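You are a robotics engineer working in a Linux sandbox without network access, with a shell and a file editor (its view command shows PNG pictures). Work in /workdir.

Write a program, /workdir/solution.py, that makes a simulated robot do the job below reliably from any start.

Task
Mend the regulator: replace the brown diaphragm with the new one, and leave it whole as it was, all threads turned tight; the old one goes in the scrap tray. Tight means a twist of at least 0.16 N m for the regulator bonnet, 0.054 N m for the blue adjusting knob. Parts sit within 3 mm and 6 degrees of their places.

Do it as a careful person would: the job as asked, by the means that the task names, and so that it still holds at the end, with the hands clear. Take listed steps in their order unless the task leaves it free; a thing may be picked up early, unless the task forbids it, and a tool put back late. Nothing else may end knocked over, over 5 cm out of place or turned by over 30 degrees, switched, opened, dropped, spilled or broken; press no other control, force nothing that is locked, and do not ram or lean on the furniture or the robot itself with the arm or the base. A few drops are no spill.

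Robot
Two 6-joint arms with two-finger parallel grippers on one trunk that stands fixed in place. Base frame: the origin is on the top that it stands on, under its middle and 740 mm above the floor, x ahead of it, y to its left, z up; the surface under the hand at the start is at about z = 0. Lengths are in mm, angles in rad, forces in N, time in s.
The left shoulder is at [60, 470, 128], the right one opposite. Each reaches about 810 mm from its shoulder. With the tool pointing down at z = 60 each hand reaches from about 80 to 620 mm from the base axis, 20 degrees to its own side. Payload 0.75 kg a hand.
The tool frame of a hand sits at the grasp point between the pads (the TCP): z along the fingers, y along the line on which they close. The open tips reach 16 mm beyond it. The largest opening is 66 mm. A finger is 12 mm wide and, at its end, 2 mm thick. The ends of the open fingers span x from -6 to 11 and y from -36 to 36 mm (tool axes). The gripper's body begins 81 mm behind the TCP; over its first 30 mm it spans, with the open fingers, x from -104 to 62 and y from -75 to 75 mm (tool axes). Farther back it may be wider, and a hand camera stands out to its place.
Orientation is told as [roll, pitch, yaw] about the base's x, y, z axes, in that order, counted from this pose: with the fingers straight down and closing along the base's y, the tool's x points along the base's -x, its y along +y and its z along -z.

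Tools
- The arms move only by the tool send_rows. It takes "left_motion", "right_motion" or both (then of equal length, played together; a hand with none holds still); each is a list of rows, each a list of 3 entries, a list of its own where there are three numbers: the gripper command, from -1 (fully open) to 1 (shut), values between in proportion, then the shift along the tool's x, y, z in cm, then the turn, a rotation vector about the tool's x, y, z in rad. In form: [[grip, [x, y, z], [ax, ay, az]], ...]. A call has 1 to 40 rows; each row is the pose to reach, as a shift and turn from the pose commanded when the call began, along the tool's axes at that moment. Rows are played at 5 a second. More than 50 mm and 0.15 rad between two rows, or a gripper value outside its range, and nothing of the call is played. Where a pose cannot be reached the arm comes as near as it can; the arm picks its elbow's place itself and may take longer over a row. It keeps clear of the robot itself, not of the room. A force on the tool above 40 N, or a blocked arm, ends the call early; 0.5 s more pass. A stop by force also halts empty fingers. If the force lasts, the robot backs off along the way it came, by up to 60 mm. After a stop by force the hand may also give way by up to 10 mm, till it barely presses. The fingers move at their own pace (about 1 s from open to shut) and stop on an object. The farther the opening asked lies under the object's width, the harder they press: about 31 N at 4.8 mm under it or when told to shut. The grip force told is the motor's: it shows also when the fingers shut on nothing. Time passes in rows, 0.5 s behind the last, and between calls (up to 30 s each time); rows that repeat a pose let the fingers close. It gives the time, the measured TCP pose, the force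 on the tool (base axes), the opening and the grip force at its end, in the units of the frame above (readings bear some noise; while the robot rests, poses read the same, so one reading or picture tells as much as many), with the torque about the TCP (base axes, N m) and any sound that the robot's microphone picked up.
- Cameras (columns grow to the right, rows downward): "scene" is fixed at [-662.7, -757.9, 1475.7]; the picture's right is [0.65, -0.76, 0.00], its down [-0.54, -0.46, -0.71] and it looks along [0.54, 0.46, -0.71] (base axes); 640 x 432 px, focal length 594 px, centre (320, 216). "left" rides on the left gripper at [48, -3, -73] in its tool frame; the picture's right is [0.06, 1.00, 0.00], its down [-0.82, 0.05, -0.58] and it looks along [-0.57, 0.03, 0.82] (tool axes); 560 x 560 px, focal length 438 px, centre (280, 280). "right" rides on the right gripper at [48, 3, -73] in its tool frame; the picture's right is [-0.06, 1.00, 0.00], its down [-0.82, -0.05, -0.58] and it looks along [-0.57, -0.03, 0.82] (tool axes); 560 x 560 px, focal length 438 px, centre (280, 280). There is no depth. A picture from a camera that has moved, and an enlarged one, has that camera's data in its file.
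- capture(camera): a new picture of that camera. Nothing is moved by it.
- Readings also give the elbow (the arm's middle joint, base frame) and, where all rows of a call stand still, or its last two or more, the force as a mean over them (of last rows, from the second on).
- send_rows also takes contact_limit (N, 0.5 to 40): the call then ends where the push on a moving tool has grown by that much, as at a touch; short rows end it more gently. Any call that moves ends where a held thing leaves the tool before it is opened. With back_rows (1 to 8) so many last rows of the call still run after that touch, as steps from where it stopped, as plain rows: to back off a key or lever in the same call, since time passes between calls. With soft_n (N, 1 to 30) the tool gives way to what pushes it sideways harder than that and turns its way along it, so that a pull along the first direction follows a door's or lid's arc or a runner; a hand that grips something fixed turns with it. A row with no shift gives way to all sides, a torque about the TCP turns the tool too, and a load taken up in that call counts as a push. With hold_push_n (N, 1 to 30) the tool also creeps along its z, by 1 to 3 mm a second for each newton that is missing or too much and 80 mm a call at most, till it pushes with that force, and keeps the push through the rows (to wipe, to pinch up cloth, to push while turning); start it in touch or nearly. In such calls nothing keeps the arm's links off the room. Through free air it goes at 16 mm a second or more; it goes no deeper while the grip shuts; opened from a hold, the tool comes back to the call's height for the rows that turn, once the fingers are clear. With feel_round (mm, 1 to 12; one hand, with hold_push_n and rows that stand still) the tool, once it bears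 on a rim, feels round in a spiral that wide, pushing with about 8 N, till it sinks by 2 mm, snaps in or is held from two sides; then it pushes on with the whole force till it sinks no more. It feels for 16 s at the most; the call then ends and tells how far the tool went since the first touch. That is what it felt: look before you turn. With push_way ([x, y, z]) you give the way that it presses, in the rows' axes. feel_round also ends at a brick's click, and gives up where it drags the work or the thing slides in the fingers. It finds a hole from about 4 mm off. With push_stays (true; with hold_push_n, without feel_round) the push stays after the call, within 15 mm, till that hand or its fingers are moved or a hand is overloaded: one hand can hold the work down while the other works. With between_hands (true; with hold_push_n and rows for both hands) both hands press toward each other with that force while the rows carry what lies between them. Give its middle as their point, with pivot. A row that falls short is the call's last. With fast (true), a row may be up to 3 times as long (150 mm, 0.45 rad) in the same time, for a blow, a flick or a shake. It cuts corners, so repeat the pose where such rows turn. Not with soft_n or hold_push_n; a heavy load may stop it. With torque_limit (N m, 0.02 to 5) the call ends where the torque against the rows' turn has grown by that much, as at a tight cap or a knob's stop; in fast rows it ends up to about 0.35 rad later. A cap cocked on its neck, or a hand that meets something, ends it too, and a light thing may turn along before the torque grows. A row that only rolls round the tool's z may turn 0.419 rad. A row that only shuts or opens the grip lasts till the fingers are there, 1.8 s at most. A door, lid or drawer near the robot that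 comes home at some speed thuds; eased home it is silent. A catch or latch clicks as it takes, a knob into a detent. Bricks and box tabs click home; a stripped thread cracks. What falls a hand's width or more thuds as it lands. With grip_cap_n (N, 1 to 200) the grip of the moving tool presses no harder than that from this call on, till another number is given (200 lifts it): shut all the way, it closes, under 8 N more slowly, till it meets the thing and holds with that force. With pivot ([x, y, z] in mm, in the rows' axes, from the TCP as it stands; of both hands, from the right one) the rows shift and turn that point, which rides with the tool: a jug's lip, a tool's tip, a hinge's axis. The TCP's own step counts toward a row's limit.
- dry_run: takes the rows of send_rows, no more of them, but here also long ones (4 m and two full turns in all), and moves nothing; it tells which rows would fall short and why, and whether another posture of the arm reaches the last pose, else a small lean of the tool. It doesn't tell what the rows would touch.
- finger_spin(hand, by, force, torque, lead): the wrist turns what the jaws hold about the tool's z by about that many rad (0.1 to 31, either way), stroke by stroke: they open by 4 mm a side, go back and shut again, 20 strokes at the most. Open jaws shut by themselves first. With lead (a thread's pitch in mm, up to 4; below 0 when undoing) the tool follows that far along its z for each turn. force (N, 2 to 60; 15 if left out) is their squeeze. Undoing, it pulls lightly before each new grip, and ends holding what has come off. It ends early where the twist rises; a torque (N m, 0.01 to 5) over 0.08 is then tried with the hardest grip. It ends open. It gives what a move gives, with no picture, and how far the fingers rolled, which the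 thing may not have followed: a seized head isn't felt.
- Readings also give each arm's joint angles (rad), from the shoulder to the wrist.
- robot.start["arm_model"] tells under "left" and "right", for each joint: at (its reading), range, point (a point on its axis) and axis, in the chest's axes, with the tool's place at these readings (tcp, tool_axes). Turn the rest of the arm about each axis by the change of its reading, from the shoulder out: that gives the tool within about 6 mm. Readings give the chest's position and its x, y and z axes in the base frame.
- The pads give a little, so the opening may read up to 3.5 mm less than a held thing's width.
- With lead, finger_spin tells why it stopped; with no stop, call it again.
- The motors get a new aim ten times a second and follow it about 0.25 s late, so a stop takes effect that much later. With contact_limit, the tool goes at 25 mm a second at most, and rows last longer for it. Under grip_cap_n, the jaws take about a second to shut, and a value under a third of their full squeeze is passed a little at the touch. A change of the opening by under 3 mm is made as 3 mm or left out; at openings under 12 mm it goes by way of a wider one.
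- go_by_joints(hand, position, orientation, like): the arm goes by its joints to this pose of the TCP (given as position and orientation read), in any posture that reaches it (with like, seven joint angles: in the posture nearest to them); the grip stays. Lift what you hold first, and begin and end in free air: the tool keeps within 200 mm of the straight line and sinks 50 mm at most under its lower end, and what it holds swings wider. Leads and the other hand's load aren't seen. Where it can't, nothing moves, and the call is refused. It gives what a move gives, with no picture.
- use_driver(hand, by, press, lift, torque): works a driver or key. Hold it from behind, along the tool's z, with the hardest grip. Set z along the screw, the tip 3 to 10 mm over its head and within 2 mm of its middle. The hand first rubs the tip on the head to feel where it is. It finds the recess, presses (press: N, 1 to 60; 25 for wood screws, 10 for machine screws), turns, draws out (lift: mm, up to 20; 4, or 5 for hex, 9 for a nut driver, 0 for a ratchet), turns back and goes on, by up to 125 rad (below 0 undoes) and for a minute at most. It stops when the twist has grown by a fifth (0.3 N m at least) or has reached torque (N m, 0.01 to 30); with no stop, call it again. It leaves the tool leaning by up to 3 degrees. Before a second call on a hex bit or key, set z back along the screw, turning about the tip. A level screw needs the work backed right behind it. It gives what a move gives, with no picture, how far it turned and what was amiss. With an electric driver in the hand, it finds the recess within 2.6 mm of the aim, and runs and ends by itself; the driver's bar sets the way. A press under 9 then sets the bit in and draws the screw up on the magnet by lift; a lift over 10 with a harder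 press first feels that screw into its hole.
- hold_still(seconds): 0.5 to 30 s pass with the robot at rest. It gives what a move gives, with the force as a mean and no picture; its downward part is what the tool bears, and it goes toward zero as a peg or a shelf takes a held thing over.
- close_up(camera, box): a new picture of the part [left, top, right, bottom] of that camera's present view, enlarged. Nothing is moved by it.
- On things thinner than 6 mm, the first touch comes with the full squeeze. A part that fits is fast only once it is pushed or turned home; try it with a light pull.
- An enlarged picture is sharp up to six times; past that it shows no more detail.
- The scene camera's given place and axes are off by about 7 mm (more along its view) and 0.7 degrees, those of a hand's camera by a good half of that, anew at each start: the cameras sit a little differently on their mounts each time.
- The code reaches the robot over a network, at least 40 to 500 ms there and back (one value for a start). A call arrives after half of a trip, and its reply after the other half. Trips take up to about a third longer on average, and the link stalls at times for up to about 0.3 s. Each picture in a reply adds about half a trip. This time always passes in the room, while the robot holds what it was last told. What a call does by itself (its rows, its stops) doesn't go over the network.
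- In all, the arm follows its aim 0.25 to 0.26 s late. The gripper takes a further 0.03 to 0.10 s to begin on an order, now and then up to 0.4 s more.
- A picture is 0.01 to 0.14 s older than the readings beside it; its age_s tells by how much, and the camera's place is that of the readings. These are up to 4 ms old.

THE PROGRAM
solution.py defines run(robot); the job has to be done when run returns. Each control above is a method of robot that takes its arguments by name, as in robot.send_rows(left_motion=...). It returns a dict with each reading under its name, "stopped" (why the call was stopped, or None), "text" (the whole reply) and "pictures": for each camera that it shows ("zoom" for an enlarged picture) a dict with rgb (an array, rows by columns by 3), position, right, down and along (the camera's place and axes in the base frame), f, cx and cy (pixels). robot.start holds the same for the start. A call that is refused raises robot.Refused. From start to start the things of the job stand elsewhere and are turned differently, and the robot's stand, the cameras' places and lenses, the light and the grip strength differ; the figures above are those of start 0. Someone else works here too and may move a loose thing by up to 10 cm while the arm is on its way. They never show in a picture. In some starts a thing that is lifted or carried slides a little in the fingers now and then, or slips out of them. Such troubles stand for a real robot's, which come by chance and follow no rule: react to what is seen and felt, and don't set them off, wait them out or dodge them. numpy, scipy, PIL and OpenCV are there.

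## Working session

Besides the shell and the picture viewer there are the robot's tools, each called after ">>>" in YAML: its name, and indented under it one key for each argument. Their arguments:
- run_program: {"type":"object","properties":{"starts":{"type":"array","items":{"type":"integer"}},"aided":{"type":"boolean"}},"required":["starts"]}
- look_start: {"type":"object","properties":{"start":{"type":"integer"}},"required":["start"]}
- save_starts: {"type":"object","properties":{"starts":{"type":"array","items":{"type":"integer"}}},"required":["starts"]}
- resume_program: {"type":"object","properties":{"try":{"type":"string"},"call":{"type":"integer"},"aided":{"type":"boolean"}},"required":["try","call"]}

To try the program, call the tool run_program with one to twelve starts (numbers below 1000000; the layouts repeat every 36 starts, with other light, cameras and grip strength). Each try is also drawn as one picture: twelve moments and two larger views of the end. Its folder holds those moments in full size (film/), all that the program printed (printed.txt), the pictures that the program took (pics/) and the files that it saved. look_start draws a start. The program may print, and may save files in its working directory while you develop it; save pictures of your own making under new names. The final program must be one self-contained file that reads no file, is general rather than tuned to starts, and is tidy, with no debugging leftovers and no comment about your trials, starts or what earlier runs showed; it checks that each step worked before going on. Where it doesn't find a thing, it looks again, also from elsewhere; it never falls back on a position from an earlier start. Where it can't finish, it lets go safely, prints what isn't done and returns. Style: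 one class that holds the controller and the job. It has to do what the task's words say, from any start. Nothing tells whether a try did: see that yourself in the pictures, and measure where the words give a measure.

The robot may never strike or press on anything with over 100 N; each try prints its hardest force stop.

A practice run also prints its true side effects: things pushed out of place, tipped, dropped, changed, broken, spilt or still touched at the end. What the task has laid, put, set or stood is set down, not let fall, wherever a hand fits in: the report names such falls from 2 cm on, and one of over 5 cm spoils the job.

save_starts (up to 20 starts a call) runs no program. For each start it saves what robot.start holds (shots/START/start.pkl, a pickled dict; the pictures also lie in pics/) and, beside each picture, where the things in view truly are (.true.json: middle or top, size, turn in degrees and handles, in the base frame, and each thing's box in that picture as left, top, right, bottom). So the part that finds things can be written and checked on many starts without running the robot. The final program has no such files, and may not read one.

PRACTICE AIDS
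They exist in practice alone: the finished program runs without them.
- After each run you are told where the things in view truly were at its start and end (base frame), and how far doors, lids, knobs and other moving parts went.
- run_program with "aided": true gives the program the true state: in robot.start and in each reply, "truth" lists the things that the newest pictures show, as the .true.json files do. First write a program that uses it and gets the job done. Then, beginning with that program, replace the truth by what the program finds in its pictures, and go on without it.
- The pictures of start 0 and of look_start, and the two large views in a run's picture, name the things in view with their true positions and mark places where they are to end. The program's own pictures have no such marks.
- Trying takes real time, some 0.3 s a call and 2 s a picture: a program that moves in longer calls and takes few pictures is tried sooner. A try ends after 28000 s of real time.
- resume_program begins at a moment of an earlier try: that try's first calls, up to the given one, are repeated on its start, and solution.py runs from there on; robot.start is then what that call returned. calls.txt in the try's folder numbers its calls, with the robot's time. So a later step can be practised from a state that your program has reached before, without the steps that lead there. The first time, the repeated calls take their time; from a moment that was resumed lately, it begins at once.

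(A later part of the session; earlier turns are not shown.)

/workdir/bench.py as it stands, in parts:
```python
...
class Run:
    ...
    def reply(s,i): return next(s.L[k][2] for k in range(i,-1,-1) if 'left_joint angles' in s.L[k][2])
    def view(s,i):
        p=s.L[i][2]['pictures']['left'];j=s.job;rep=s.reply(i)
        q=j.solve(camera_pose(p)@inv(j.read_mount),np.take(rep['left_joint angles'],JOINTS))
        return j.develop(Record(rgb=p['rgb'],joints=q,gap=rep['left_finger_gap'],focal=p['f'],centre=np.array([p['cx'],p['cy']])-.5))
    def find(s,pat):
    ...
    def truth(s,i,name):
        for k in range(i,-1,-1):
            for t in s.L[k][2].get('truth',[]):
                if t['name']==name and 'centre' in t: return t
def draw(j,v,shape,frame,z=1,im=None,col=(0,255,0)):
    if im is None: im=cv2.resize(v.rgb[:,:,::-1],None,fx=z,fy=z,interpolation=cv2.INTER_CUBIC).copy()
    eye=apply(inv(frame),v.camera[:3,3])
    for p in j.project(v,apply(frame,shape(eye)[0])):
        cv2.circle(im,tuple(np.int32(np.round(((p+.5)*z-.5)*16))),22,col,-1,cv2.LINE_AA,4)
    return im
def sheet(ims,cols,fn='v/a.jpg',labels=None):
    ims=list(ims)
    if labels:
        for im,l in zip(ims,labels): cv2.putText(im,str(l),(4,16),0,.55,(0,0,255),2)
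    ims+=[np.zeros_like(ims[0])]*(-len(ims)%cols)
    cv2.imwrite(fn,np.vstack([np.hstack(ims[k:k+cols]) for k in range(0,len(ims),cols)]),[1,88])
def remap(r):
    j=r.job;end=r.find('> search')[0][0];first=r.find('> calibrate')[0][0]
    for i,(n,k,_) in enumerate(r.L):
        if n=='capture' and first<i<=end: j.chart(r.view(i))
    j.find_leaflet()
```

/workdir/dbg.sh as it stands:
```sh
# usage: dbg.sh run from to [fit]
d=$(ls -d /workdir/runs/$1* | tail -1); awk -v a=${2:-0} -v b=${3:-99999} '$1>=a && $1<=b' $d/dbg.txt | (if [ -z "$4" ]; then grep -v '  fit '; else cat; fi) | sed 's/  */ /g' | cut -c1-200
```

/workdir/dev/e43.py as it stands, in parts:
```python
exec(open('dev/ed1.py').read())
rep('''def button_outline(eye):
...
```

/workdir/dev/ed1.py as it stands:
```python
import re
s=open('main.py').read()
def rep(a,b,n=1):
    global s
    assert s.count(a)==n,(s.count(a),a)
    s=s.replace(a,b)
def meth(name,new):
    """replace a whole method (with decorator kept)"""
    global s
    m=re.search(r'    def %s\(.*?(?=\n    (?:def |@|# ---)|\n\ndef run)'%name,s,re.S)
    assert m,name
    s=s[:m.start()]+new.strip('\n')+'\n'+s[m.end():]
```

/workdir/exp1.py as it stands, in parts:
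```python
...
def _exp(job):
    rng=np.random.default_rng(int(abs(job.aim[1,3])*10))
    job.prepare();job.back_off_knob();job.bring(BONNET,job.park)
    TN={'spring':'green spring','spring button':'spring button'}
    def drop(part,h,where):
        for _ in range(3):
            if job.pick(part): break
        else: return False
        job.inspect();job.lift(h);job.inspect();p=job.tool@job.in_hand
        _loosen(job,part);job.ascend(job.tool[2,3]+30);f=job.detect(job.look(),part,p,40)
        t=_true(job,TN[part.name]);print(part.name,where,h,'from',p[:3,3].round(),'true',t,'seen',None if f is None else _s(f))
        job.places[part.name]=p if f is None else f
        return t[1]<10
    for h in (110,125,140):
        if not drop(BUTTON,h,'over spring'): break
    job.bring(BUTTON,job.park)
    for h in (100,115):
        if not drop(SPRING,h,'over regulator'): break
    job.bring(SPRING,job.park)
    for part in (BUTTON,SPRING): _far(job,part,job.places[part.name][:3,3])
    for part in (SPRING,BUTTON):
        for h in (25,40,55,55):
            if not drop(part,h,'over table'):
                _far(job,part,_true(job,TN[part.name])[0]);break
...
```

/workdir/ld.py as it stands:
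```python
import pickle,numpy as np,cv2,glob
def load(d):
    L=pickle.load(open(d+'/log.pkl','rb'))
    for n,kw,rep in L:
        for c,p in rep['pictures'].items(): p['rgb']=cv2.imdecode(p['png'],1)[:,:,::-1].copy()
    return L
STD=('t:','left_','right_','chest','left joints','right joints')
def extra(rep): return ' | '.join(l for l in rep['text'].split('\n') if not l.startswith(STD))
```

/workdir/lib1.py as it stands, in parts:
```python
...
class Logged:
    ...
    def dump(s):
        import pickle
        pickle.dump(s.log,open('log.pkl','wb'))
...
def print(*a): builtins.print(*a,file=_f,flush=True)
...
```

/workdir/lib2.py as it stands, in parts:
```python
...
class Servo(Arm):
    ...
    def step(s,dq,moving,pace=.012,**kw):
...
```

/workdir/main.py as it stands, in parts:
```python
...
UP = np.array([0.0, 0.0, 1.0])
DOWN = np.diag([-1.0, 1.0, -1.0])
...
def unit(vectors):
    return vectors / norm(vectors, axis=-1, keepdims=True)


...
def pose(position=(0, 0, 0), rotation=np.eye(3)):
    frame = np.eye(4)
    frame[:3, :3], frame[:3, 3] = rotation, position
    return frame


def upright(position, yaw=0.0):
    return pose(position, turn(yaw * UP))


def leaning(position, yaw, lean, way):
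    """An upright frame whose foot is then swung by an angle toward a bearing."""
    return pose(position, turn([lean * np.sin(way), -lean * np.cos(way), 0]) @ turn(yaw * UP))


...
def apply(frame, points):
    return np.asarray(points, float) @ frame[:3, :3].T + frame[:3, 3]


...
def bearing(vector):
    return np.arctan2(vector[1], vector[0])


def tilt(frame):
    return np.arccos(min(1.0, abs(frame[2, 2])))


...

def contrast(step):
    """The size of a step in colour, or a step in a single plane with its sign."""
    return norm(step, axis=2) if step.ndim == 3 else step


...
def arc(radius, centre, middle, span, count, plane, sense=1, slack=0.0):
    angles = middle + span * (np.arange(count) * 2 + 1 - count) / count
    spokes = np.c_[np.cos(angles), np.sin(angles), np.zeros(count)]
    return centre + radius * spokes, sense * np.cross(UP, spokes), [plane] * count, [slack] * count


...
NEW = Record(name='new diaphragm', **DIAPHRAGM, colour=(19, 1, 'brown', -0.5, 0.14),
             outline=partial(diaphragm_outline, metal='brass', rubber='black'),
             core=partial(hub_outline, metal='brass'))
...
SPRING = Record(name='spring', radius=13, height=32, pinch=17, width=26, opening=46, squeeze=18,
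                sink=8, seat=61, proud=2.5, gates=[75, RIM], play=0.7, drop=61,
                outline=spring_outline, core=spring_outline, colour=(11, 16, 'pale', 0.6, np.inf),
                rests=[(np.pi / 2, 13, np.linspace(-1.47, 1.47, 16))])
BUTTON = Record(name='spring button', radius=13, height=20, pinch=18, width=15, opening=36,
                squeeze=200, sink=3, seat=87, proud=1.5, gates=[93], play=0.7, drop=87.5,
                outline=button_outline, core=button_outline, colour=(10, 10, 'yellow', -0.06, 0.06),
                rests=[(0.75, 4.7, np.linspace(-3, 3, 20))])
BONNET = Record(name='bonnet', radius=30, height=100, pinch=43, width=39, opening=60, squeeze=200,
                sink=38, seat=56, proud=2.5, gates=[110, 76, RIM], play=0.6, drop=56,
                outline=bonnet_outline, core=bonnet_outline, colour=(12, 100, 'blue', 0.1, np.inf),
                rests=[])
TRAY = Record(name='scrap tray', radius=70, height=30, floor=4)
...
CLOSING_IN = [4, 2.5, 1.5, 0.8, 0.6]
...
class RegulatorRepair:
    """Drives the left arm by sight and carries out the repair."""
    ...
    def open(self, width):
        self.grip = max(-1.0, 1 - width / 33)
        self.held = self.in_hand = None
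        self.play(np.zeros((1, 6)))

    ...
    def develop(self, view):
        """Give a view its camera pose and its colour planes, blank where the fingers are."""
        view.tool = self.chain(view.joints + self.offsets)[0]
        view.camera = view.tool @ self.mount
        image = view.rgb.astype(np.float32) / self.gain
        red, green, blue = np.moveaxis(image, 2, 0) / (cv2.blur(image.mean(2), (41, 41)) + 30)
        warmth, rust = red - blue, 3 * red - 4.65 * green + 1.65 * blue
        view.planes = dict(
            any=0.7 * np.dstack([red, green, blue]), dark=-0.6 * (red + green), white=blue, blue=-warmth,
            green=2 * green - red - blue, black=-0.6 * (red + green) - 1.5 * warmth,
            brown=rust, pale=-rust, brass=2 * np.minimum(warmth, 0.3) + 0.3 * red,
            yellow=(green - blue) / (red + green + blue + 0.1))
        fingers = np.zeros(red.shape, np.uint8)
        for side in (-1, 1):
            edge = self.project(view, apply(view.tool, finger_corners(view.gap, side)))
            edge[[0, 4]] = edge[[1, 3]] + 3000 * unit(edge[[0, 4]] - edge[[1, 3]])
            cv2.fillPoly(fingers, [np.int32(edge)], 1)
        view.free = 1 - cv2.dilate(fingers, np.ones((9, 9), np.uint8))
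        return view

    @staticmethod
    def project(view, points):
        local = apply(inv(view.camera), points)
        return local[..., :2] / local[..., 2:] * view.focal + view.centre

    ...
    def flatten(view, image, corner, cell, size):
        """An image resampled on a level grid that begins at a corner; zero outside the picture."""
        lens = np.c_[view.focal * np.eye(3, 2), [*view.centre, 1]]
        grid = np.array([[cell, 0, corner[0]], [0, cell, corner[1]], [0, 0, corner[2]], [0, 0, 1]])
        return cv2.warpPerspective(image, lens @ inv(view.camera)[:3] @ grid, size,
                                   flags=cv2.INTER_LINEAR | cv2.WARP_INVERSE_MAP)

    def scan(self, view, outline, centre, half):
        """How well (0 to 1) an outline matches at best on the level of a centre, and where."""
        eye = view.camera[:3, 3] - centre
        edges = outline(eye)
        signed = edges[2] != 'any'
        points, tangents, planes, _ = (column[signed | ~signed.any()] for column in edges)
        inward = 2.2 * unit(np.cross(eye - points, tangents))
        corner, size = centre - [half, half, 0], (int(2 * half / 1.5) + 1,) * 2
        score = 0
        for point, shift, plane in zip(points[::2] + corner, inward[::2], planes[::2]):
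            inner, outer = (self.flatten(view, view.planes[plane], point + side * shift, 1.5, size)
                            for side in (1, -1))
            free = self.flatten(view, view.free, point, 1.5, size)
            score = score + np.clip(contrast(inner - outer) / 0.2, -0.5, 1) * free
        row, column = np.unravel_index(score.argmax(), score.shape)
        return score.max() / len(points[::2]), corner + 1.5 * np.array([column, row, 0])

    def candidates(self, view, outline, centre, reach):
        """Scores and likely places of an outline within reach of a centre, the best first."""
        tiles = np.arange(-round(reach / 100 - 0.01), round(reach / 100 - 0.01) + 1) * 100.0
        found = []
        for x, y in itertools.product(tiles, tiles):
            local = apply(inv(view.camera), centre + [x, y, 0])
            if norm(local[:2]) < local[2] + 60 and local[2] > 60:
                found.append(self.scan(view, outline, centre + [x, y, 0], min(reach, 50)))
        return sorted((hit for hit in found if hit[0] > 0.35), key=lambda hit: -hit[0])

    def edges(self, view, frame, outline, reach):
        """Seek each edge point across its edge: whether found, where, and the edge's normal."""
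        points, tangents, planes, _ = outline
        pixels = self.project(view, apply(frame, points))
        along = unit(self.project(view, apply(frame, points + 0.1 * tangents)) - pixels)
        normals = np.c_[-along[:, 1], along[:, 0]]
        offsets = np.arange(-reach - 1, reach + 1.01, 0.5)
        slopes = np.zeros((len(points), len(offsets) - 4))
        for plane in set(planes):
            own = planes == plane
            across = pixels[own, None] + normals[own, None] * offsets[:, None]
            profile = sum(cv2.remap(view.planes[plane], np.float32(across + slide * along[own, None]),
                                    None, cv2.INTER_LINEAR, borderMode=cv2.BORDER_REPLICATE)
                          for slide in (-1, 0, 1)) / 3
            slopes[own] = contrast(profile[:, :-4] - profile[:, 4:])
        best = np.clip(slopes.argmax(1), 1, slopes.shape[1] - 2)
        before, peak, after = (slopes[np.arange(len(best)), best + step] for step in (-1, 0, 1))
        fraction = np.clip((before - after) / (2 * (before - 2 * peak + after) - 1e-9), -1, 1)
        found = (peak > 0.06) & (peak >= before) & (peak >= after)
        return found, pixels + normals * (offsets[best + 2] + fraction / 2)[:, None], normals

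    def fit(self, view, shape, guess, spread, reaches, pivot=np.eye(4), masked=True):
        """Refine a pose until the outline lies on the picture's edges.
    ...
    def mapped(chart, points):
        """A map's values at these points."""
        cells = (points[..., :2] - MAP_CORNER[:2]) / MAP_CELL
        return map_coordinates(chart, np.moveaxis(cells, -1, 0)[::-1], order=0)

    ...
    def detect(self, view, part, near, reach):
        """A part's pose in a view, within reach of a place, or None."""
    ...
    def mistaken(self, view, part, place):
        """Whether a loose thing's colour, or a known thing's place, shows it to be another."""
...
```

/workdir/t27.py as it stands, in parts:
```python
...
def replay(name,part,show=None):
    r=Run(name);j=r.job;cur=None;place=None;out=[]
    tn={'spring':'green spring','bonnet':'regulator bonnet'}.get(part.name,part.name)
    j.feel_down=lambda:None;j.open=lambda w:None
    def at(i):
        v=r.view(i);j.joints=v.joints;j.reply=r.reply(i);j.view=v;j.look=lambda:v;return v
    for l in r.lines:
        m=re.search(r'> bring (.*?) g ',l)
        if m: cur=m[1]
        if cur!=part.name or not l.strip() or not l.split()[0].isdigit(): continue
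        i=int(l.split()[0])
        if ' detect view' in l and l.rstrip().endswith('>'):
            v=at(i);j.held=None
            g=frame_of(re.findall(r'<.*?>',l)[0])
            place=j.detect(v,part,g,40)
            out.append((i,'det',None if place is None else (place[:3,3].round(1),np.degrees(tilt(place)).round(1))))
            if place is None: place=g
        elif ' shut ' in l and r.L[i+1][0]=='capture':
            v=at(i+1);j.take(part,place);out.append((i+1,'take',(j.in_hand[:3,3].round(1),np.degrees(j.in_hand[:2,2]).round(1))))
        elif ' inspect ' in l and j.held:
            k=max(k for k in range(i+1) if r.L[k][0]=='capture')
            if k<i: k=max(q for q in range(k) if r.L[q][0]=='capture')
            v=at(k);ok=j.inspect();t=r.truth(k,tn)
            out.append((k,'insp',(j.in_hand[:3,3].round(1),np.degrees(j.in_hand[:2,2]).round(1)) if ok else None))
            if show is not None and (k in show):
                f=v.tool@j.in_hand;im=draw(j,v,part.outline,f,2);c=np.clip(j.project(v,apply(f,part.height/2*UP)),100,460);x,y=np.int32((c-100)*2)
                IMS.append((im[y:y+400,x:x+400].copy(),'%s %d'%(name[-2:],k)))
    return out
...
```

```bash
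cd /workdir && grep -n "detect view spring button" runs/043_start1/dbg.txt | tail -32 | cut -c1-130 | sed 's/  */ /g' | head -8; grep -n "detect view spring button" runs/043_start4/dbg.txt | cut -c1-130 | sed 's/  */ /g' | sed -n 4,14p;  grep -n "detect view spring button" runs/043_start17/dbg.txt | cut -c1-130 | sed 's/  */ /g' | sed -n 4,10p
```

```text
424: 149 detect view spring button <[251.4 70.6 86.5] t0.0 y1> 40 -> <[251.4 71.6 86.6] t0.0 y0> 
434: 153 detect view spring button <[251.4 71.6 86.6] t0.0 y0> 40 -> <[251.4 71.5 86.4] t0.0 y0> 
457: 163 detect view spring button <[252.4 71.8 110.8] t0.4 y46> 40 -> <[251.6 71. 86.4] t0.0 y0> 
469: 167 detect view spring button <[251.6 71. 86.4] t0.0 y0> 40 -> <[251.6 71.3 86.3] t0.0 y0> 
479: 170 detect view spring button <[251.6 71.3 86.3] t0.0 y0> 40 -> <[251.6 71.2 86.3] t0.0 y0> 
499: 180 detect view spring button <[251.7 71.7 124.5] t0.6 y46> 40 -> <[252.3 71.2 86.5] t0.0 y0> 
511: 184 detect view spring button <[252.3 71.2 86.5] t0.0 y0> 40 -> <[252.6 71.1 86.7] t0.0 y0> 
521: 187 detect view spring button <[252.6 71.1 86.7] t0.0 y0> 40 -> <[252.6 71.2 86.3] t0.0 y0> 
576: 177 detect view spring button <[294.9 114.6 86.9] t0.0 y0> 40 -> <[295. 114.3 87.2] t0.0 y0> 
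586: 180 detect view spring button <[295. 114.3 87.2] t0.0 y0> 40 -> <[295.3 114.4 87.1] t0.0 y0> 
635: 190 detect view spring button <[295.5 115.2 124.1] t0.6 y-0> 40 -> None 
665: 194 detect view spring button <[295.5 115.2 124.1] t0.6 y-0> 40 -> None 
693: 198 detect view spring button <[295.5 115.2 124.1] t0.6 y-0> 130 -> None 
716: 201 detect view spring button <[291.2 57.7 0. ] t0.0 y0> 220 -> <[234.6 39.9 -1.3] t1.5 y0> 
719: 203 detect view spring button <[234.6 39.9 -1.3] t1.5 y0> 40 -> <[234.1 40.7 -1.8] t1.0 y-0> 
730: 208 detect view spring button <[234.1 40.7 -1.8] t1.0 y-0> 40 -> <[237.1 40.6 -0.8] t0.1 y-0> 
735: 211 detect view spring button <[237.1 40.6 -0.8] t0.1 y-0> 40 -> <[237.5 40.7 -0.8] t0.1 y-0> 
774: 222 detect view spring button <[235.8 42.1 139.7] t0.6 y-17> 40 -> None 
802: 226 detect view spring button <[235.8 42.1 139.7] t0.6 y-17> 40 -> None 
453: 167 detect view spring button <[146.9 315. 86.6] t0.0 y0> 40 -> <[147.1 315. 86.9] t0.0 y0> 
463: 169 detect view spring button <[147.1 315. 86.9] t0.0 y0> 40 -> <[147.6 314.9 86.6] t0.0 y0> 
503: 179 detect view spring button <[148.7 315.8 124.6] t0.5 y-46> 40 -> None 
534: 183 detect view spring button <[148.7 315.8 124.6] t0.5 y-46> 40 -> None 
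562: 187 detect view spring button <[148.7 315.8 124.6] t0.5 y-46> 130 -> <[253.7 238.7 91.6] t44.7 y6> 
591: 192 detect view spring button <[253.7 238.7 91.6] t44.7 y6> 40 -> None 
616: 197 detect view spring button <[253.7 238.7 91.6] t44.7 y6> 130 -> None 
```

```bash
cd /workdir && grep "detect view spring button" runs/043_start1/dbg.txt | cut -c1-130 | sed 's/  */ /g' | sed -n 11,24p; grep FAR runs/043_start1/dbg.txt runs/043_start10/dbg.txt | sed 's/  */ /g' | cut -c6- | tr '\n' ';'; cat > t34.py <<'EOF'
from bench import *
import sys
ims=[];lab=[]
for spec in sys.argv[1:]:
    n,ii=spec.split(':');r=Run(n)
    for i in map(int,ii.split(',')):
        v=r.view(i);ims.append(v.rgb[:,:,::-1].copy());lab.append('%s %d'%(n[-2:],i))
sheet(ims,3,labels=lab)
EOF
```

```text
 204 detect view spring button <[251.7 71.2 86.6] t0.0 y0> 40 -> <[251.8 71.2 86.5] t0.0 y0> 
 222 detect view spring button <[299.8 240. -0.3] t0.5 y-26> 40 -> <[300.5 239.4 -0.8] t0.2 y-26> 
 388 detect view spring button <[300.5 239.4 -0.8] t0.2 y-26> 40 -> <[300.3 239.2 -1. ] t0.3 y-26> 
 391 detect view spring button <[300.3 239.2 -1. ] t0.3 y-26> 40 -> <[300.1 238.8 -0.4] t0.2 y-26> 
 401 detect view spring button <[301.2 237. 25.6] t0.3 y-78> 40 -> None 
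 405 detect view spring button <[301.2 237. 25.6] t0.3 y-78> 40 -> None 
 409 detect view spring button <[301.2 237. 25.6] t0.3 y-78> 130 -> None 
 411 detect view spring button <[291.5 267.8 0. ] t0.0 y0> 220 -> None 
 413 detect view spring button <[400.6 168.9 0. ] t0.0 y0> 220 -> None 
 416 detect view spring button <[209.6 296.9 0. ] t0.0 y0> 220 -> None 
 418 detect view spring button <[159.8 183.2 0. ] t0.0 y0> 220 -> None 
 421 detect view spring button <[292.9 59.4 0. ] t0.0 y0> 220 -> None 
 423 detect view spring button <[301.3 446.4 0. ] t0.0 y0> 220 -> None 
 427 detect view spring button <[ 80.8 220.5 0. ] t0.0 y0> 220 -> None 
043_start1/dbg.txt: 288 FAR spring button;043_start1/dbg.txt: 291 FAR spring button;043_start1/dbg.txt: 295 FAR spring button;043_start1/dbg.txt: 298 FAR spring;043_start1/dbg.txt: 301 FAR spring;043_start1/dbg.txt: 305 FAR spring;043_start1/dbg.txt: 376 FAR spring;043_start1/dbg.txt: 379 FAR spring;043_start1/dbg.txt: 383 FAR spring;043_start10/dbg.txt: 278 FAR spring button;043_start10/dbg.txt: 281 FAR spring button;043_start10/dbg.txt: 285 FAR spring button;043_start10/dbg.txt: 289 FAR spring;043_start10/dbg.txt: 292 FAR spring;043_start10/dbg.txt: 296 FAR spring;043_start10/dbg.txt: 354 FAR spring;043_start10/dbg.txt: 357 FAR spring;043_start10/dbg.txt: 361 FAR spring;043_start10/dbg.txt: 384 FAR spring button;043_start10/dbg.txt: 387 FAR spring button;043_start10/dbg.txt: 391 FAR spring button;
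```

```bash
cd /workdir && python3 t34.py 043_start1:401,405,409 043_start4:198,222,226 043_start17:179,183,187
```

```text
(no output)
```

View /workdir/v/a.jpg

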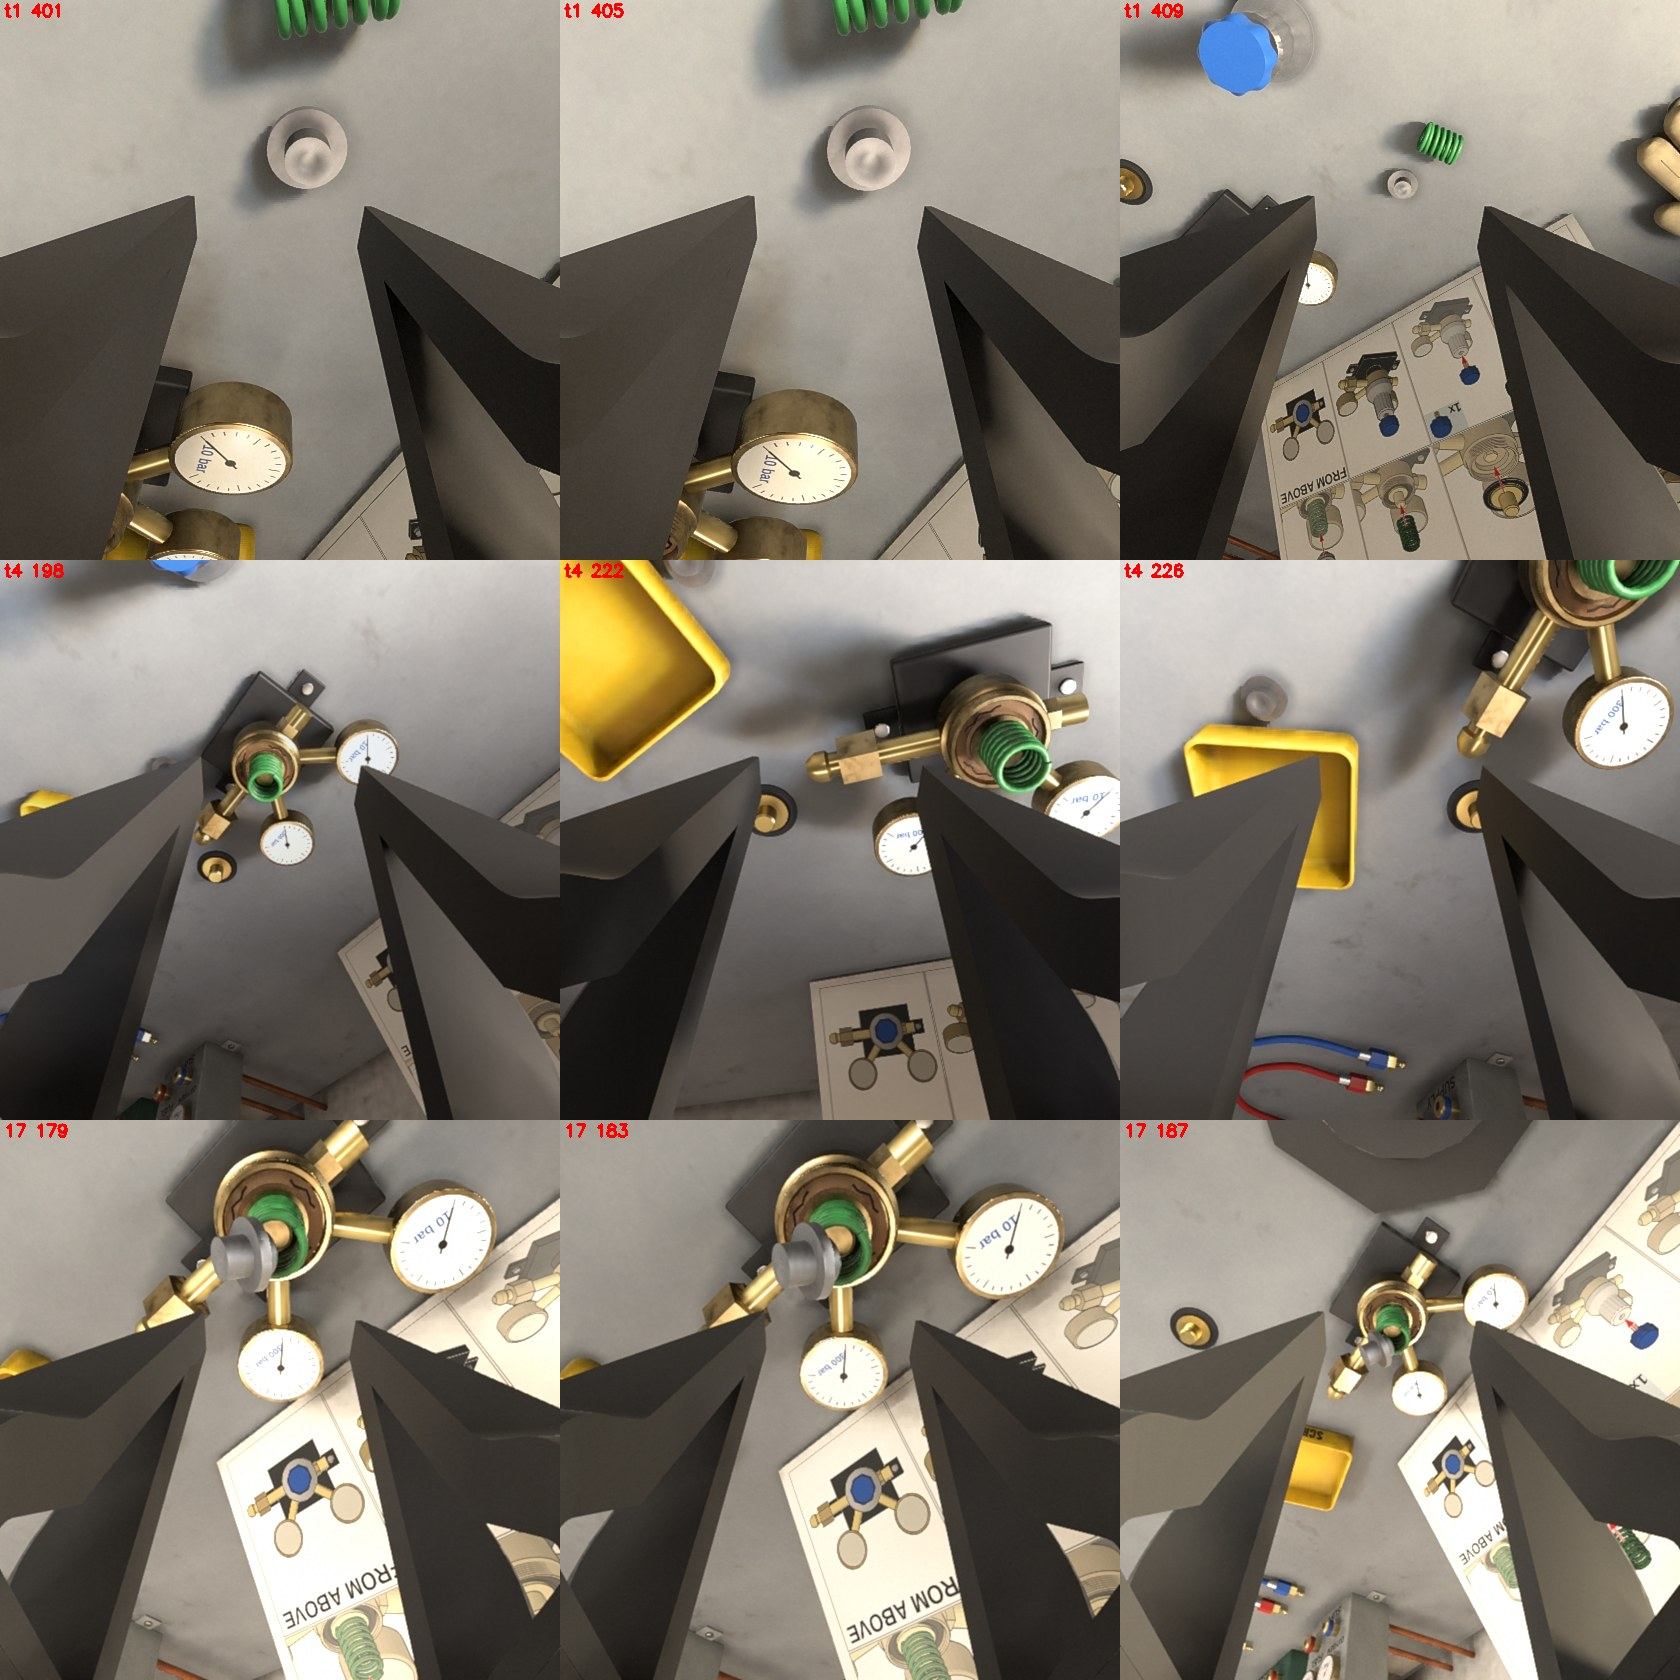

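```bash
cd /workdir && sh dbg.sh 043_start1 401 401 fit | cut -c1-90 | head -12; cat > t35.py <<'EOF'
from bench import *
r=Run('043_start1');j=r.job
for i in (401,409):
    v=r.view(i);j.view=v
    for near in (upright([301,237,0]),):
        c=j.candidates(v,button_outline,near[:3,3],40);print(c)
        for s,p in c:
            f=j.fit(v,button_outline,pose(p),[4,4,2.5,.08,.08,.001],CLOSING_IN,pose(10*UP));print(f.pose[:3,3],f.hits,f.share,j.mistaken(v,BUTTON,f.pose))
            ring=j.project(v,apply(f.pose,arc(10,10*UP,0,np.pi,24,None)[0]));print(np.median(map_coordinates(v.planes['yellow'],ring.T[::-1],order=1)))
EOF
python3 t35.py
```

```text
[(np.float32(0.8931396), array([304.5, 233. ,   0. ]))]
[306.34 231.92  -2.47] 36 0.3 False
0.003994176
[(np.float32(0.8545938), array([300. , 276.5,   0. ]))]
[301.6  277.44  -0.28] 41 0.3333333333333333 True
0.17976812
```

```bash
cd /workdir && cat > t35.py <<'EOF'
from bench import *
r=Run('043_start1');j=r.job
v=r.view(401);ims=[]
for g in (pose([304.5,233,0]),pose([309,239,0]),pose([309,239,20],DOWN)):
    f=j.fit(v,button_outline,g,[4,4,2.5,.08,.08,.001],CLOSING_IN,pose(10*UP));print(f.pose[:3,3],f.hits,f.share)
    ims.append(draw(j,v,button_outline,f.pose,4)[300:900,930:1530].copy())
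sheet(ims,3)
print(r.truth(401,'spring button'))
EOF
python3 t35.py
```

```text
[306.34 231.92  -2.47] 36 0.3
[310.61 239.1   -0.51] 95 0.7983193277310925
[310.55 239.21  16.08] 80 0.7142857142857143
{'name': 'spring button', 'centre': [310.0, 238.0, 10.0], 'size': [26.0, 26.0, 20.0], 'yaw': -169.0, 'tilt': 0, 'foot_top_z': [0.0, 20.0]}
```

View /workdir/v/a.jpg

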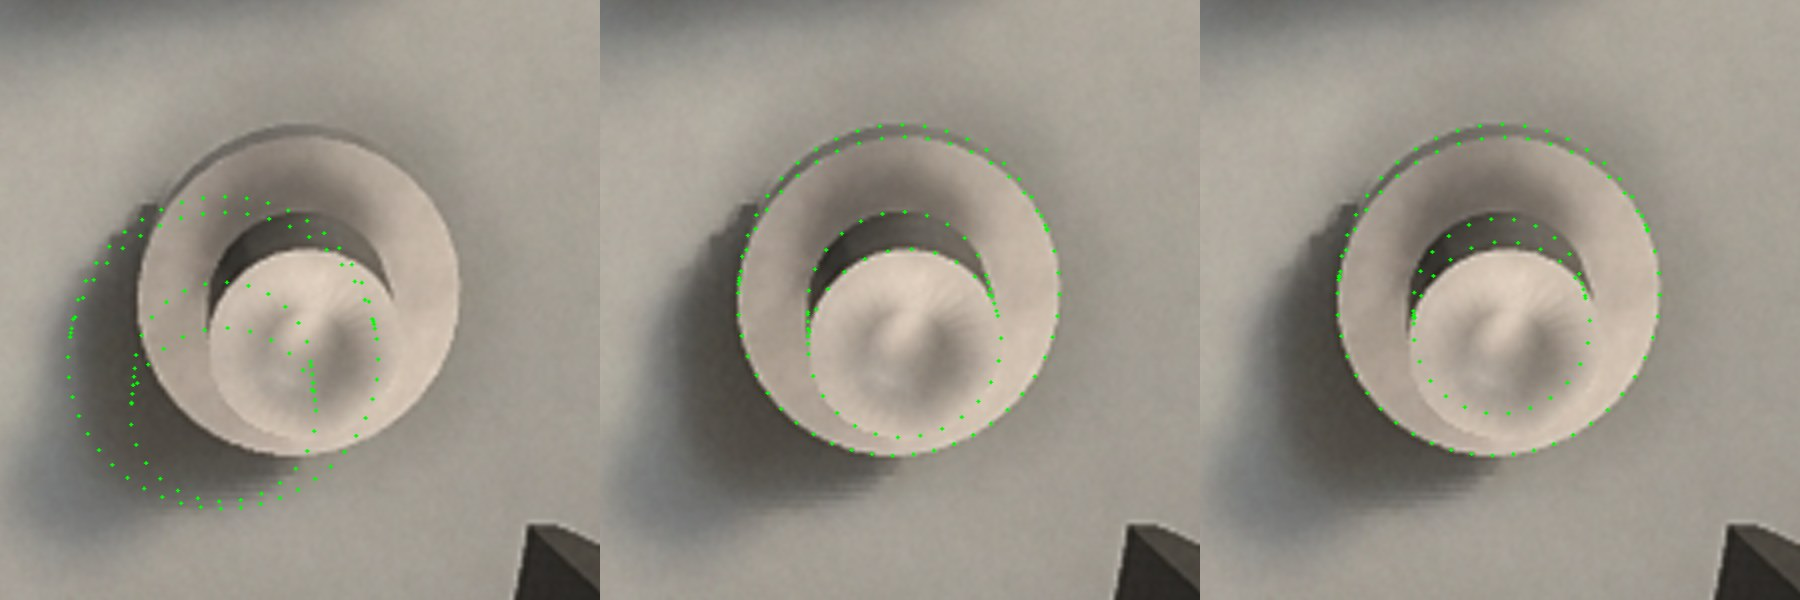

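```bash
cd /workdir && cat > t36.py <<'EOF'
# collect views with a loose button / spring in sight
from bench import *
import pickle
out=[]
for d in sorted(glob.glob('runs/04[1-9]*'))+['runs/040_start72','runs/040_start80']:
    r=Run(d[5:]);j=r.job;remap(r)
    bon=next(t for n,k,rep in r.L for t in rep.get('truth',[]) if t['name']=='regulator bonnet' and 'centre' in t)
    off=j.regulator[:3,3]-[*bon['centre'][:2],0]
    for i,(n,k,rep) in enumerate(r.L):
        if n!='capture': continue
        for name in ('spring button','green spring'):
            t=next((t for t in rep.get('truth',[]) if t['name']==name and 'centre' in t),None)
            if t is None or t['centre'][2]>20 or r.reply(i)['left_finger_gap']<30: continue
            v=r.view(i);c=np.array(t['centre'])+off;p=j.project(v,c);dist=norm(v.camera[:3,3]-c)
            if not((p>15)&(p<545)).all() or dist>560: continue
            m=int(14*438/dist);x,y=np.int32(p)
            if v.free[max(0,y-m):y+m,max(0,x-m):x+m].mean()<0.85: continue
            out.append((d[5:],i,name,c,t['tilt'],dist))
pickle.dump(out,open('loose.pkl','wb'))
import collections
print(collections.Counter((o[2],o[4]>10,int(o[5]//150)) for o in out))
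EOF
python3 t36.py
```

```text
Counter({('green spring', False, 0): 43, ('spring button', False, 0): 28, ('spring button', False, 2): 25, ('green spring', False, 2): 12, ('green spring', True, 2): 11, ('spring button', False, 1): 10, ('green spring', False, 1): 6, ('spring button', True, 2): 4, ('spring button', True, 3): 2, ('green spring', True, 1): 1, ('green spring', True, 3): 1, ('spring button', True, 0): 1, ('spring button', False, 3): 1, ('spring button', True, 1): 1})
```

```bash
cd /workdir && cat > t37.py <<'EOF'
from bench import *
import pickle,time,sys,collections
@functools.lru_cache(None)
def RR(n):
    r=Run(n);remap(r);return r
def evaluate(name,sel=lambda o:True,verbose=True):
    part={'spring button':BUTTON,'green spring':SPRING}[name]
    rng=np.random.default_rng(1);res=collections.Counter();T=0;bad=[]
    for o in pickle.load(open('loose.pkl','rb')):
        n,i,nm,c,tl,dist=o
        if nm!=name or not sel(o): continue
        r=RR(n);j=r.job;v=r.view(i);j.view=v;j.places={}
        off=c-r.truth(i,nm)['centre']
        for P,tn in ((BONNET,'regulator bonnet'),(TRAY,'scrap tray'),(NEW,'new diaphragm')):
            t=r.truth(i,tn)
            if t: j.places[P.name]=pose([*(np.array(t['centre'])+off)[:2],0])
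        reach=40 if dist<250 else 130;a=rng.uniform(0,7)
        near=pose([*(c[:2]+0.65*reach*np.array([np.cos(a),np.sin(a)])),0])
        t=time.process_time();f=j.detect(v,part,near,reach);T+=time.process_time()-t
        if f is None: k='none'
        else:
            e=norm((apply(f,part.height/2*UP)-c)[:2]);k='wrong' if e>14 else 'ok' if abs(np.degrees(tilt(f))-tl)<15 else 'tilt'
        res[('far' if reach>40 else 'near','fallen' if tl>10 else 'up',k)]+=1
        if k!='ok': bad.append((n,i,k,int(dist),tl,c,f))
    print(name,sorted(res.items()),'cpu %.0f'%T)
    if verbose: print([b[:5] for b in bad])
    return bad
def show(bad,part):
    ims=[]
    for n,i,k,dist,tl,c,f in bad[:24]:
        r=RR(n);v=r.view(i);z=dist/110
        im=cv2.resize(v.rgb[:,:,::-1],None,fx=z,fy=z,interpolation=cv2.INTER_CUBIC).copy()
        if f is not None: draw(r.job,v,part.outline,f,z,im)
        im=cv2.copyMakeBorder(im,120,120,120,120,0);x,y=np.int32(r.job.project(v,c)*z)
        ims.append(im[y:y+240,x:x+240].copy())
    if ims: sheet(ims,6,labels=['%s %d %s'%(b[0][1:3]+b[0][9:],b[1],b[2]) for b in bad])
if __name__=='__main__':
    nm={'b':'spring button','s':'green spring'}[sys.argv[1]]
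    show(evaluate(nm),BUTTON if sys.argv[1]=='b' else SPRING)
EOF
python3 t37.py s & python3 t37.py b > /tmp/b.txt; wait; cat /tmp/b.txt
```

```text
green spring [(('far', 'fallen', 'ok'), 12), (('far', 'up', 'none'), 1), (('far', 'up', 'ok'), 11), (('near', 'fallen', 'ok'), 1), (('near', 'up', 'ok'), 49)] cpu 24
[('040_start72', 189, 'none', 393, 0)]
spring button [(('far', 'fallen', 'none'), 3), (('far', 'fallen', 'ok'), 3), (('far', 'fallen', 'wrong'), 1), (('far', 'up', 'none'), 23), (('far', 'up', 'ok'), 3), (('far', 'up', 'tilt'), 2), (('near', 'fallen', 'ok'), 1), (('near', 'up', 'none'), 17), (('near', 'up', 'ok'), 18), (('near', 'up', 'tilt'), 1)] cpu 113
[('041_start83', 269, 'none', 254, 0), ('041_start83', 474, 'none', 126, 0), ('041_start83', 541, 'none', 133, 0), ('042_start63', 257, 'none', 133, 0), ('042_start63', 417, 'none', 130, 0), ('042_start72', 163, 'none', 138, 0), ('042_start72', 314, 'tilt', 112, 0), ('042_start80', 165, 'none', 128, 0), ('042_start80', 275, 'none', 370, 0), ('043_start1', 222, 'none', 123, 0), ('043_start1', 288, 'none', 371, 0), ('043_start1', 291, 'none', 403, 0), ('043_start1', 295, 'none', 380, 0), ('043_start1', 298, 'none', 388, 0), ('043_start1', 305, 'none', 405, 0), ('043_start1', 314, 'none', 423, 0), ('043_start1', 340, 'none', 173, 0), ('043_start1', 343, 'none', 146, 0), ('043_start1', 353, 'none', 197, 0), ('043_start1', 362, 'none', 150, 0), ('043_start1', 376, 'none', 394, 0), ('043_start1', 379, 'none', 386, 0), ('043_start1', 383, 'none', 396, 0), ('043_start1', 388, 'none', 121, 0), ('043_start1', 401, 'none', 151, 0), ('043_start1', 405, 'none', 145, 0), ('043_start1', 409, 'none', 393, 0), ('043_start1', 411, 'none', 396, 0), ('043_start1', 413, 'none', 371, 0), ('043_start1', 418, 'none', 397, 0), ('043_start1',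 421, 'none', 436, 0), ('043_start10', 210, 'none', 121, 0), ('043_start10', 278, 'none', 343, 0), ('043_start10', 285, 'none', 351, 0), ('043_start10', 391, 'none', 401, 43), ('043_start4', 201, 'tilt', 374, 0), ('043_start4', 232, 'none', 372, 0), ('043_start4', 235, 'none', 397, 0), ('043_start4', 239, 'none', 504, 0), ('040_start72', 263, 'none', 255, 43), ('040_start72', 270, 'none', 508, 43), ('040_start72', 273, 'wrong', 492, 43), ('040_start80', 165, 'none', 154, 0), ('040_start80', 169, 'none', 152, 0), ('040_start80', 173, 'none', 393, 0), ('040_start80', 176, 'tilt', 379, 0), ('040_start80', 184, 'none', 415, 0)]
```

```bash
cd /workdir && cat > t38.py <<'EOF'
from t37 import *
OLD_SCAN=RegulatorRepair.scan
P=dict(eps=0.015,mm=0.6,thr=0.1)
def grain(view,sigma):
    img=view.planes['any']
    img=cv2.GaussianBlur(img,(0,0),0.6)
    dx,dy=(cv2.Sobel(img,-1,*o)/8 for o in((1,0),(0,1)))
    g=np.dstack([(dx*dx-dy*dy).sum(2),2*(dx*dy).sum(2)])/((dx*dx+dy*dy).sum(2)+P['eps']**2)[...,None]
    return cv2.GaussianBlur(g*view.free[...,None],(0,0),sigma)
def scan(self,view,outline,centre,half):
    eye=view.camera[:3,3]-centre
    points,tangents,planes,_=outline(eye)
    if (planes!='any').any(): return OLD_SCAN(self,view,outline,centre,half)
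    sg=round(P['mm']*view.focal/norm(eye)*4+1)/4
    if not hasattr(view,'g'): view.g={}
    if sg not in view.g: view.g[sg]=grain(view,sg)
    G=view.g[sg]
    al=unit(self.project(view,centre+points+.1*tangents)-self.project(view,centre+points))
    dbl=np.float32(np.c_[al[:,1]**2-al[:,0]**2,-2*al[:,0]*al[:,1]])
    corner,size=centre-[half,half,0],(int(2*half/1.5)+1,)*2
    score=sum(self.flatten(view,G,p+corner,1.5,size)@d for p,d in zip(points[::2],dbl[::2]))/len(points[::2])
    row,col=np.unravel_index(score.argmax(),score.shape)
    return score.max(),corner+1.5*np.array([col,row,0])
RegulatorRepair.scan=scan
def rank():
    out=[]
    for n,i,nm,c,tl,dist in pickle.load(open('loose.pkl','rb')):
        if nm!='spring button': continue
        r=RR(n);j=r.job;v=r.view(i);reach=40 if dist<250 else 130
        cen=np.array([*c[:2],0])+[.4*reach,.3*reach,0];ow=bearing(c-j.shoulder)
        rests=[np.eye(4)]+[leaning(4.7*UP,0,.75,ow+w) for w in np.linspace(-3,3,20)]
        tiles=[-100,0,100] if reach>40 else [0]
        f=sorted([(*scan(j,v,partial(turned,button_outline,R[:3,:3]),cen+[x,y,0]+R[:3,3],min(reach,50)),k,R) for k,R in enumerate(rests) for x in tiles for y in tiles if apply(inv(v.camera),cen+[x,y,0])[2]>60],key=lambda h:-h[0])
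        good=[m for m,(s,p,k,R) in enumerate(f) if norm((p+10*R[:3,2]-c)[:2])<8 and (k>0)==(tl>10)]
        out.append((good[0] if good else 99,f[good[0]][0] if good else 0,max([s for s,p,k,R in f if norm((p-c)[:2])>25],default=0)))
    o=np.array(out);print(P,'rank0',(o[:,0]==0).sum(),'<5',(o[:,0]<5).sum(),'<20',(o[:,0]<20).sum(),'of',len(o),'true',np.percentile(o[:,1],[0,10,50]),'false',np.percentile(o[:,2],[50,90,100]))
if __name__=='__main__':
    for a in sys.argv[1:]:
        P['eps'],P['mm']=eval(a);rank()
EOF
python3 t38.py 0.015,0.6 0.03,0.6 0.008,0.6 > /tmp/a.txt & python3 t38.py 0.015,0.3 0.03,0.3 0.05,0.4 > /tmp/b.txt; wait; cat /tmp/a.txt /tmp/b.txt
```

```text
{'eps': 0.015, 'mm': 0.6, 'thr': 0.1} rank0 48 <5 53 <20 65 of 72 true [0.   0.3  0.44] false [0.38 0.65 0.75]
{'eps': 0.03, 'mm': 0.6, 'thr': 0.1} rank0 49 <5 53 <20 63 of 72 true [0.   0.24 0.35] false [0.33 0.6  0.73]
{'eps': 0.008, 'mm': 0.6, 'thr': 0.1} rank0 47 <5 54 <20 65 of 72 true [0.   0.32 0.49] false [0.42 0.68 0.77]
{'eps': 0.015, 'mm': 0.3, 'thr': 0.1} rank0 49 <5 60 <20 69 of 72 true [0.   0.37 0.52] false [0.4  0.68 0.79]
{'eps': 0.03, 'mm': 0.3, 'thr': 0.1} rank0 50 <5 58 <20 68 of 72 true [0.   0.29 0.42] false [0.36 0.62 0.77]
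{'eps': 0.05, 'mm': 0.4, 'thr': 0.1} rank0 44 <5 54 <20 65 of 72 true [0.   0.21 0.29] false [0.29 0.52 0.7 ]
```

```bash
cd /workdir && python3 - <<'EOF'
s=open('t38.py').read()
s=s.replace("    corner,size=","    dbl-=P['zm']*dbl.mean(0)\n    corner,size=")
s=s.replace("    row,col=np","""    if P['mask']:
        grid=corner+1.5*np.dstack([*np.meshgrid(*map(np.arange,size)),np.zeros(size)])
        score=score*np.where(self.mapped(self.clutter,grid)|(self.mapped(self.table,grid)<=0),P['mask'],1)
    row,col=np""")
s=s.replace("P['eps'],P['mm']=eval(a)","P['eps'],P['mm'],P['zm'],P['mask']=eval(a)").replace("thr=0.1","zm=1,mask=0")
open('t38.py','w').write(s)
EOF
python3 t38.py 0.015,0.3,1,0 0.015,0.3,1,0.5 0.015,0.15,1,0 > /tmp/a.txt & python3 t38.py 0.015,0.3,0,0.5 0.025,0.2,1,0 0.015,0.3,1.3,0 > /tmp/b.txt; wait; cat /tmp/a.txt /tmp/b.txt
```

```text
{'eps': 0.015, 'mm': 0.3, 'zm': 1, 'mask': 0} rank0 50 <5 62 <20 69 of 72 true [0.   0.36 0.52] false [0.39 0.67 0.79]
{'eps': 0.015, 'mm': 0.3, 'zm': 1, 'mask': 0.5} rank0 56 <5 65 <20 70 of 72 true [0.   0.35 0.51] false [0.23 0.64 0.77]
{'eps': 0.015, 'mm': 0.15, 'zm': 1, 'mask': 0} rank0 50 <5 64 <20 70 of 72 true [0.22 0.39 0.55] false [0.39 0.67 0.79]
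{'eps': 0.015, 'mm': 0.3, 'zm': 0, 'mask': 0.5} rank0 56 <5 65 <20 70 of 72 true [0.   0.36 0.51] false [0.24 0.64 0.77]
{'eps': 0.025, 'mm': 0.2, 'zm': 1, 'mask': 0} rank0 49 <5 63 <20 69 of 72 true [0.   0.32 0.46] false [0.36 0.64 0.77]
{'eps': 0.015, 'mm': 0.3, 'zm': 1.3, 'mask': 0} rank0 49 <5 62 <20 69 of 72 true [0.   0.36 0.51] false [0.38 0.67 0.79]
```

```bash
cd /workdir && cat > dev/e44.py <<'EOF'
exec(open('dev/ed1.py').read())
meth('scan','''
    def scan(self, view, outline, centre, half):
        """How well (0 to 1) an outline matches at best on the level of a centre, and where.

        Edges of known colour are judged by their step; where there are none, the edges'
        directions have to do.
        """
        eye = view.camera[:3, 3] - centre
        edges = outline(eye)
        signed = edges[2] != 'any'
        points, tangents, planes, _ = (column[signed | ~signed.any()][::2] for column in edges)
        corner = centre - [half, half, 0]
        flat = partial(self.flatten, view, cell=1.5, size=(int(2 * half / 1.5) + 1,) * 2)
        score = 0
        for point, tangent, plane in zip(points, tangents, planes):
            if plane == 'any':
                x, y = unit(np.subtract(*self.project(view, centre + [point, point + tangent])))
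                score += flat(view.grain, corner + point) @ np.float32([y * y - x * x, -2 * x * y])
            else:
                inward = 2.2 * unit(np.cross(eye - point, tangent))
                inner, outer = (flat(view.planes[plane], corner + point + side * inward)
                                for side in (1, -1))
                score += np.clip((inner - outer) / 0.2, -0.5, 1) * flat(view.free, corner + point)
        row, column = np.unravel_index(score.argmax(), score.shape)
        return score.max() / len(points), corner + 1.5 * np.array([column, row, 0])
''')
rep('''def contrast(step):
    """The size of a step in colour, or a step in a single plane with its sign."""
    return norm(step, axis=2) if step.ndim == 3 else step
''','''def grain(colours):
    """Cosine and sine of twice the bearing of the step at each pixel; 0 where it is faint."""
    smooth = cv2.GaussianBlur(colours, (0, 0), 0.7)
    x, y = (cv2.Sobel(smooth, -1, *order) / 8 for order in ((1, 0), (0, 1)))
    xx, xy, yy = ((first * second).sum(2) for first, second in ((x, x), (x, y), (y, y)))
    return np.dstack([xx - yy, 2 * xy]) / (xx + yy + 0.015 ** 2)[..., None]
''')
rep('''            slopes[own] = contrast(profile[:, :-4] - profile[:, 4:])
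''','''            steps = profile[:, :-4] - profile[:, 4:]
            slopes[own] = norm(steps, axis=2) if plane == 'any' else steps
''')
rep('''        return view

    @staticmethod
    def project''','''        view.grain = grain(view.planes['any']) * view.free[..., None]
        return view

    @staticmethod
    def project''')
open('main.py','w').write(s)
EOF
python3 dev/e44.py; python3 t37.py b
```

```text
spring button [(('far', 'fallen', 'none'), 2), (('far', 'fallen', 'ok'), 4), (('far', 'fallen', 'wrong'), 1), (('far', 'up', 'none'), 1), (('far', 'up', 'ok'), 26), (('far', 'up', 'wrong'), 1), (('near', 'fallen', 'ok'), 1), (('near', 'up', 'none'), 8), (('near', 'up', 'ok'), 27), (('near', 'up', 'tilt'), 1)] cpu 44
[('041_start83', 476, 'none', 105, 0), ('041_start83', 547, 'none', 127, 0), ('041_start84', 308, 'none', 102, 0), ('042_start63', 417, 'none', 130, 0), ('042_start72', 310, 'tilt', 135, 0), ('042_start80', 165, 'none', 128, 0), ('042_start80', 316, 'none', 101, 0), ('043_start1', 295, 'none', 380, 0), ('043_start1', 343, 'none', 146, 0), ('043_start1', 411, 'wrong', 396, 0), ('043_start10', 371, 'none', 94, 0), ('043_start10', 391, 'none', 401, 43), ('040_start72', 270, 'wrong', 508, 43), ('040_start72', 273, 'none', 492, 43)]
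```

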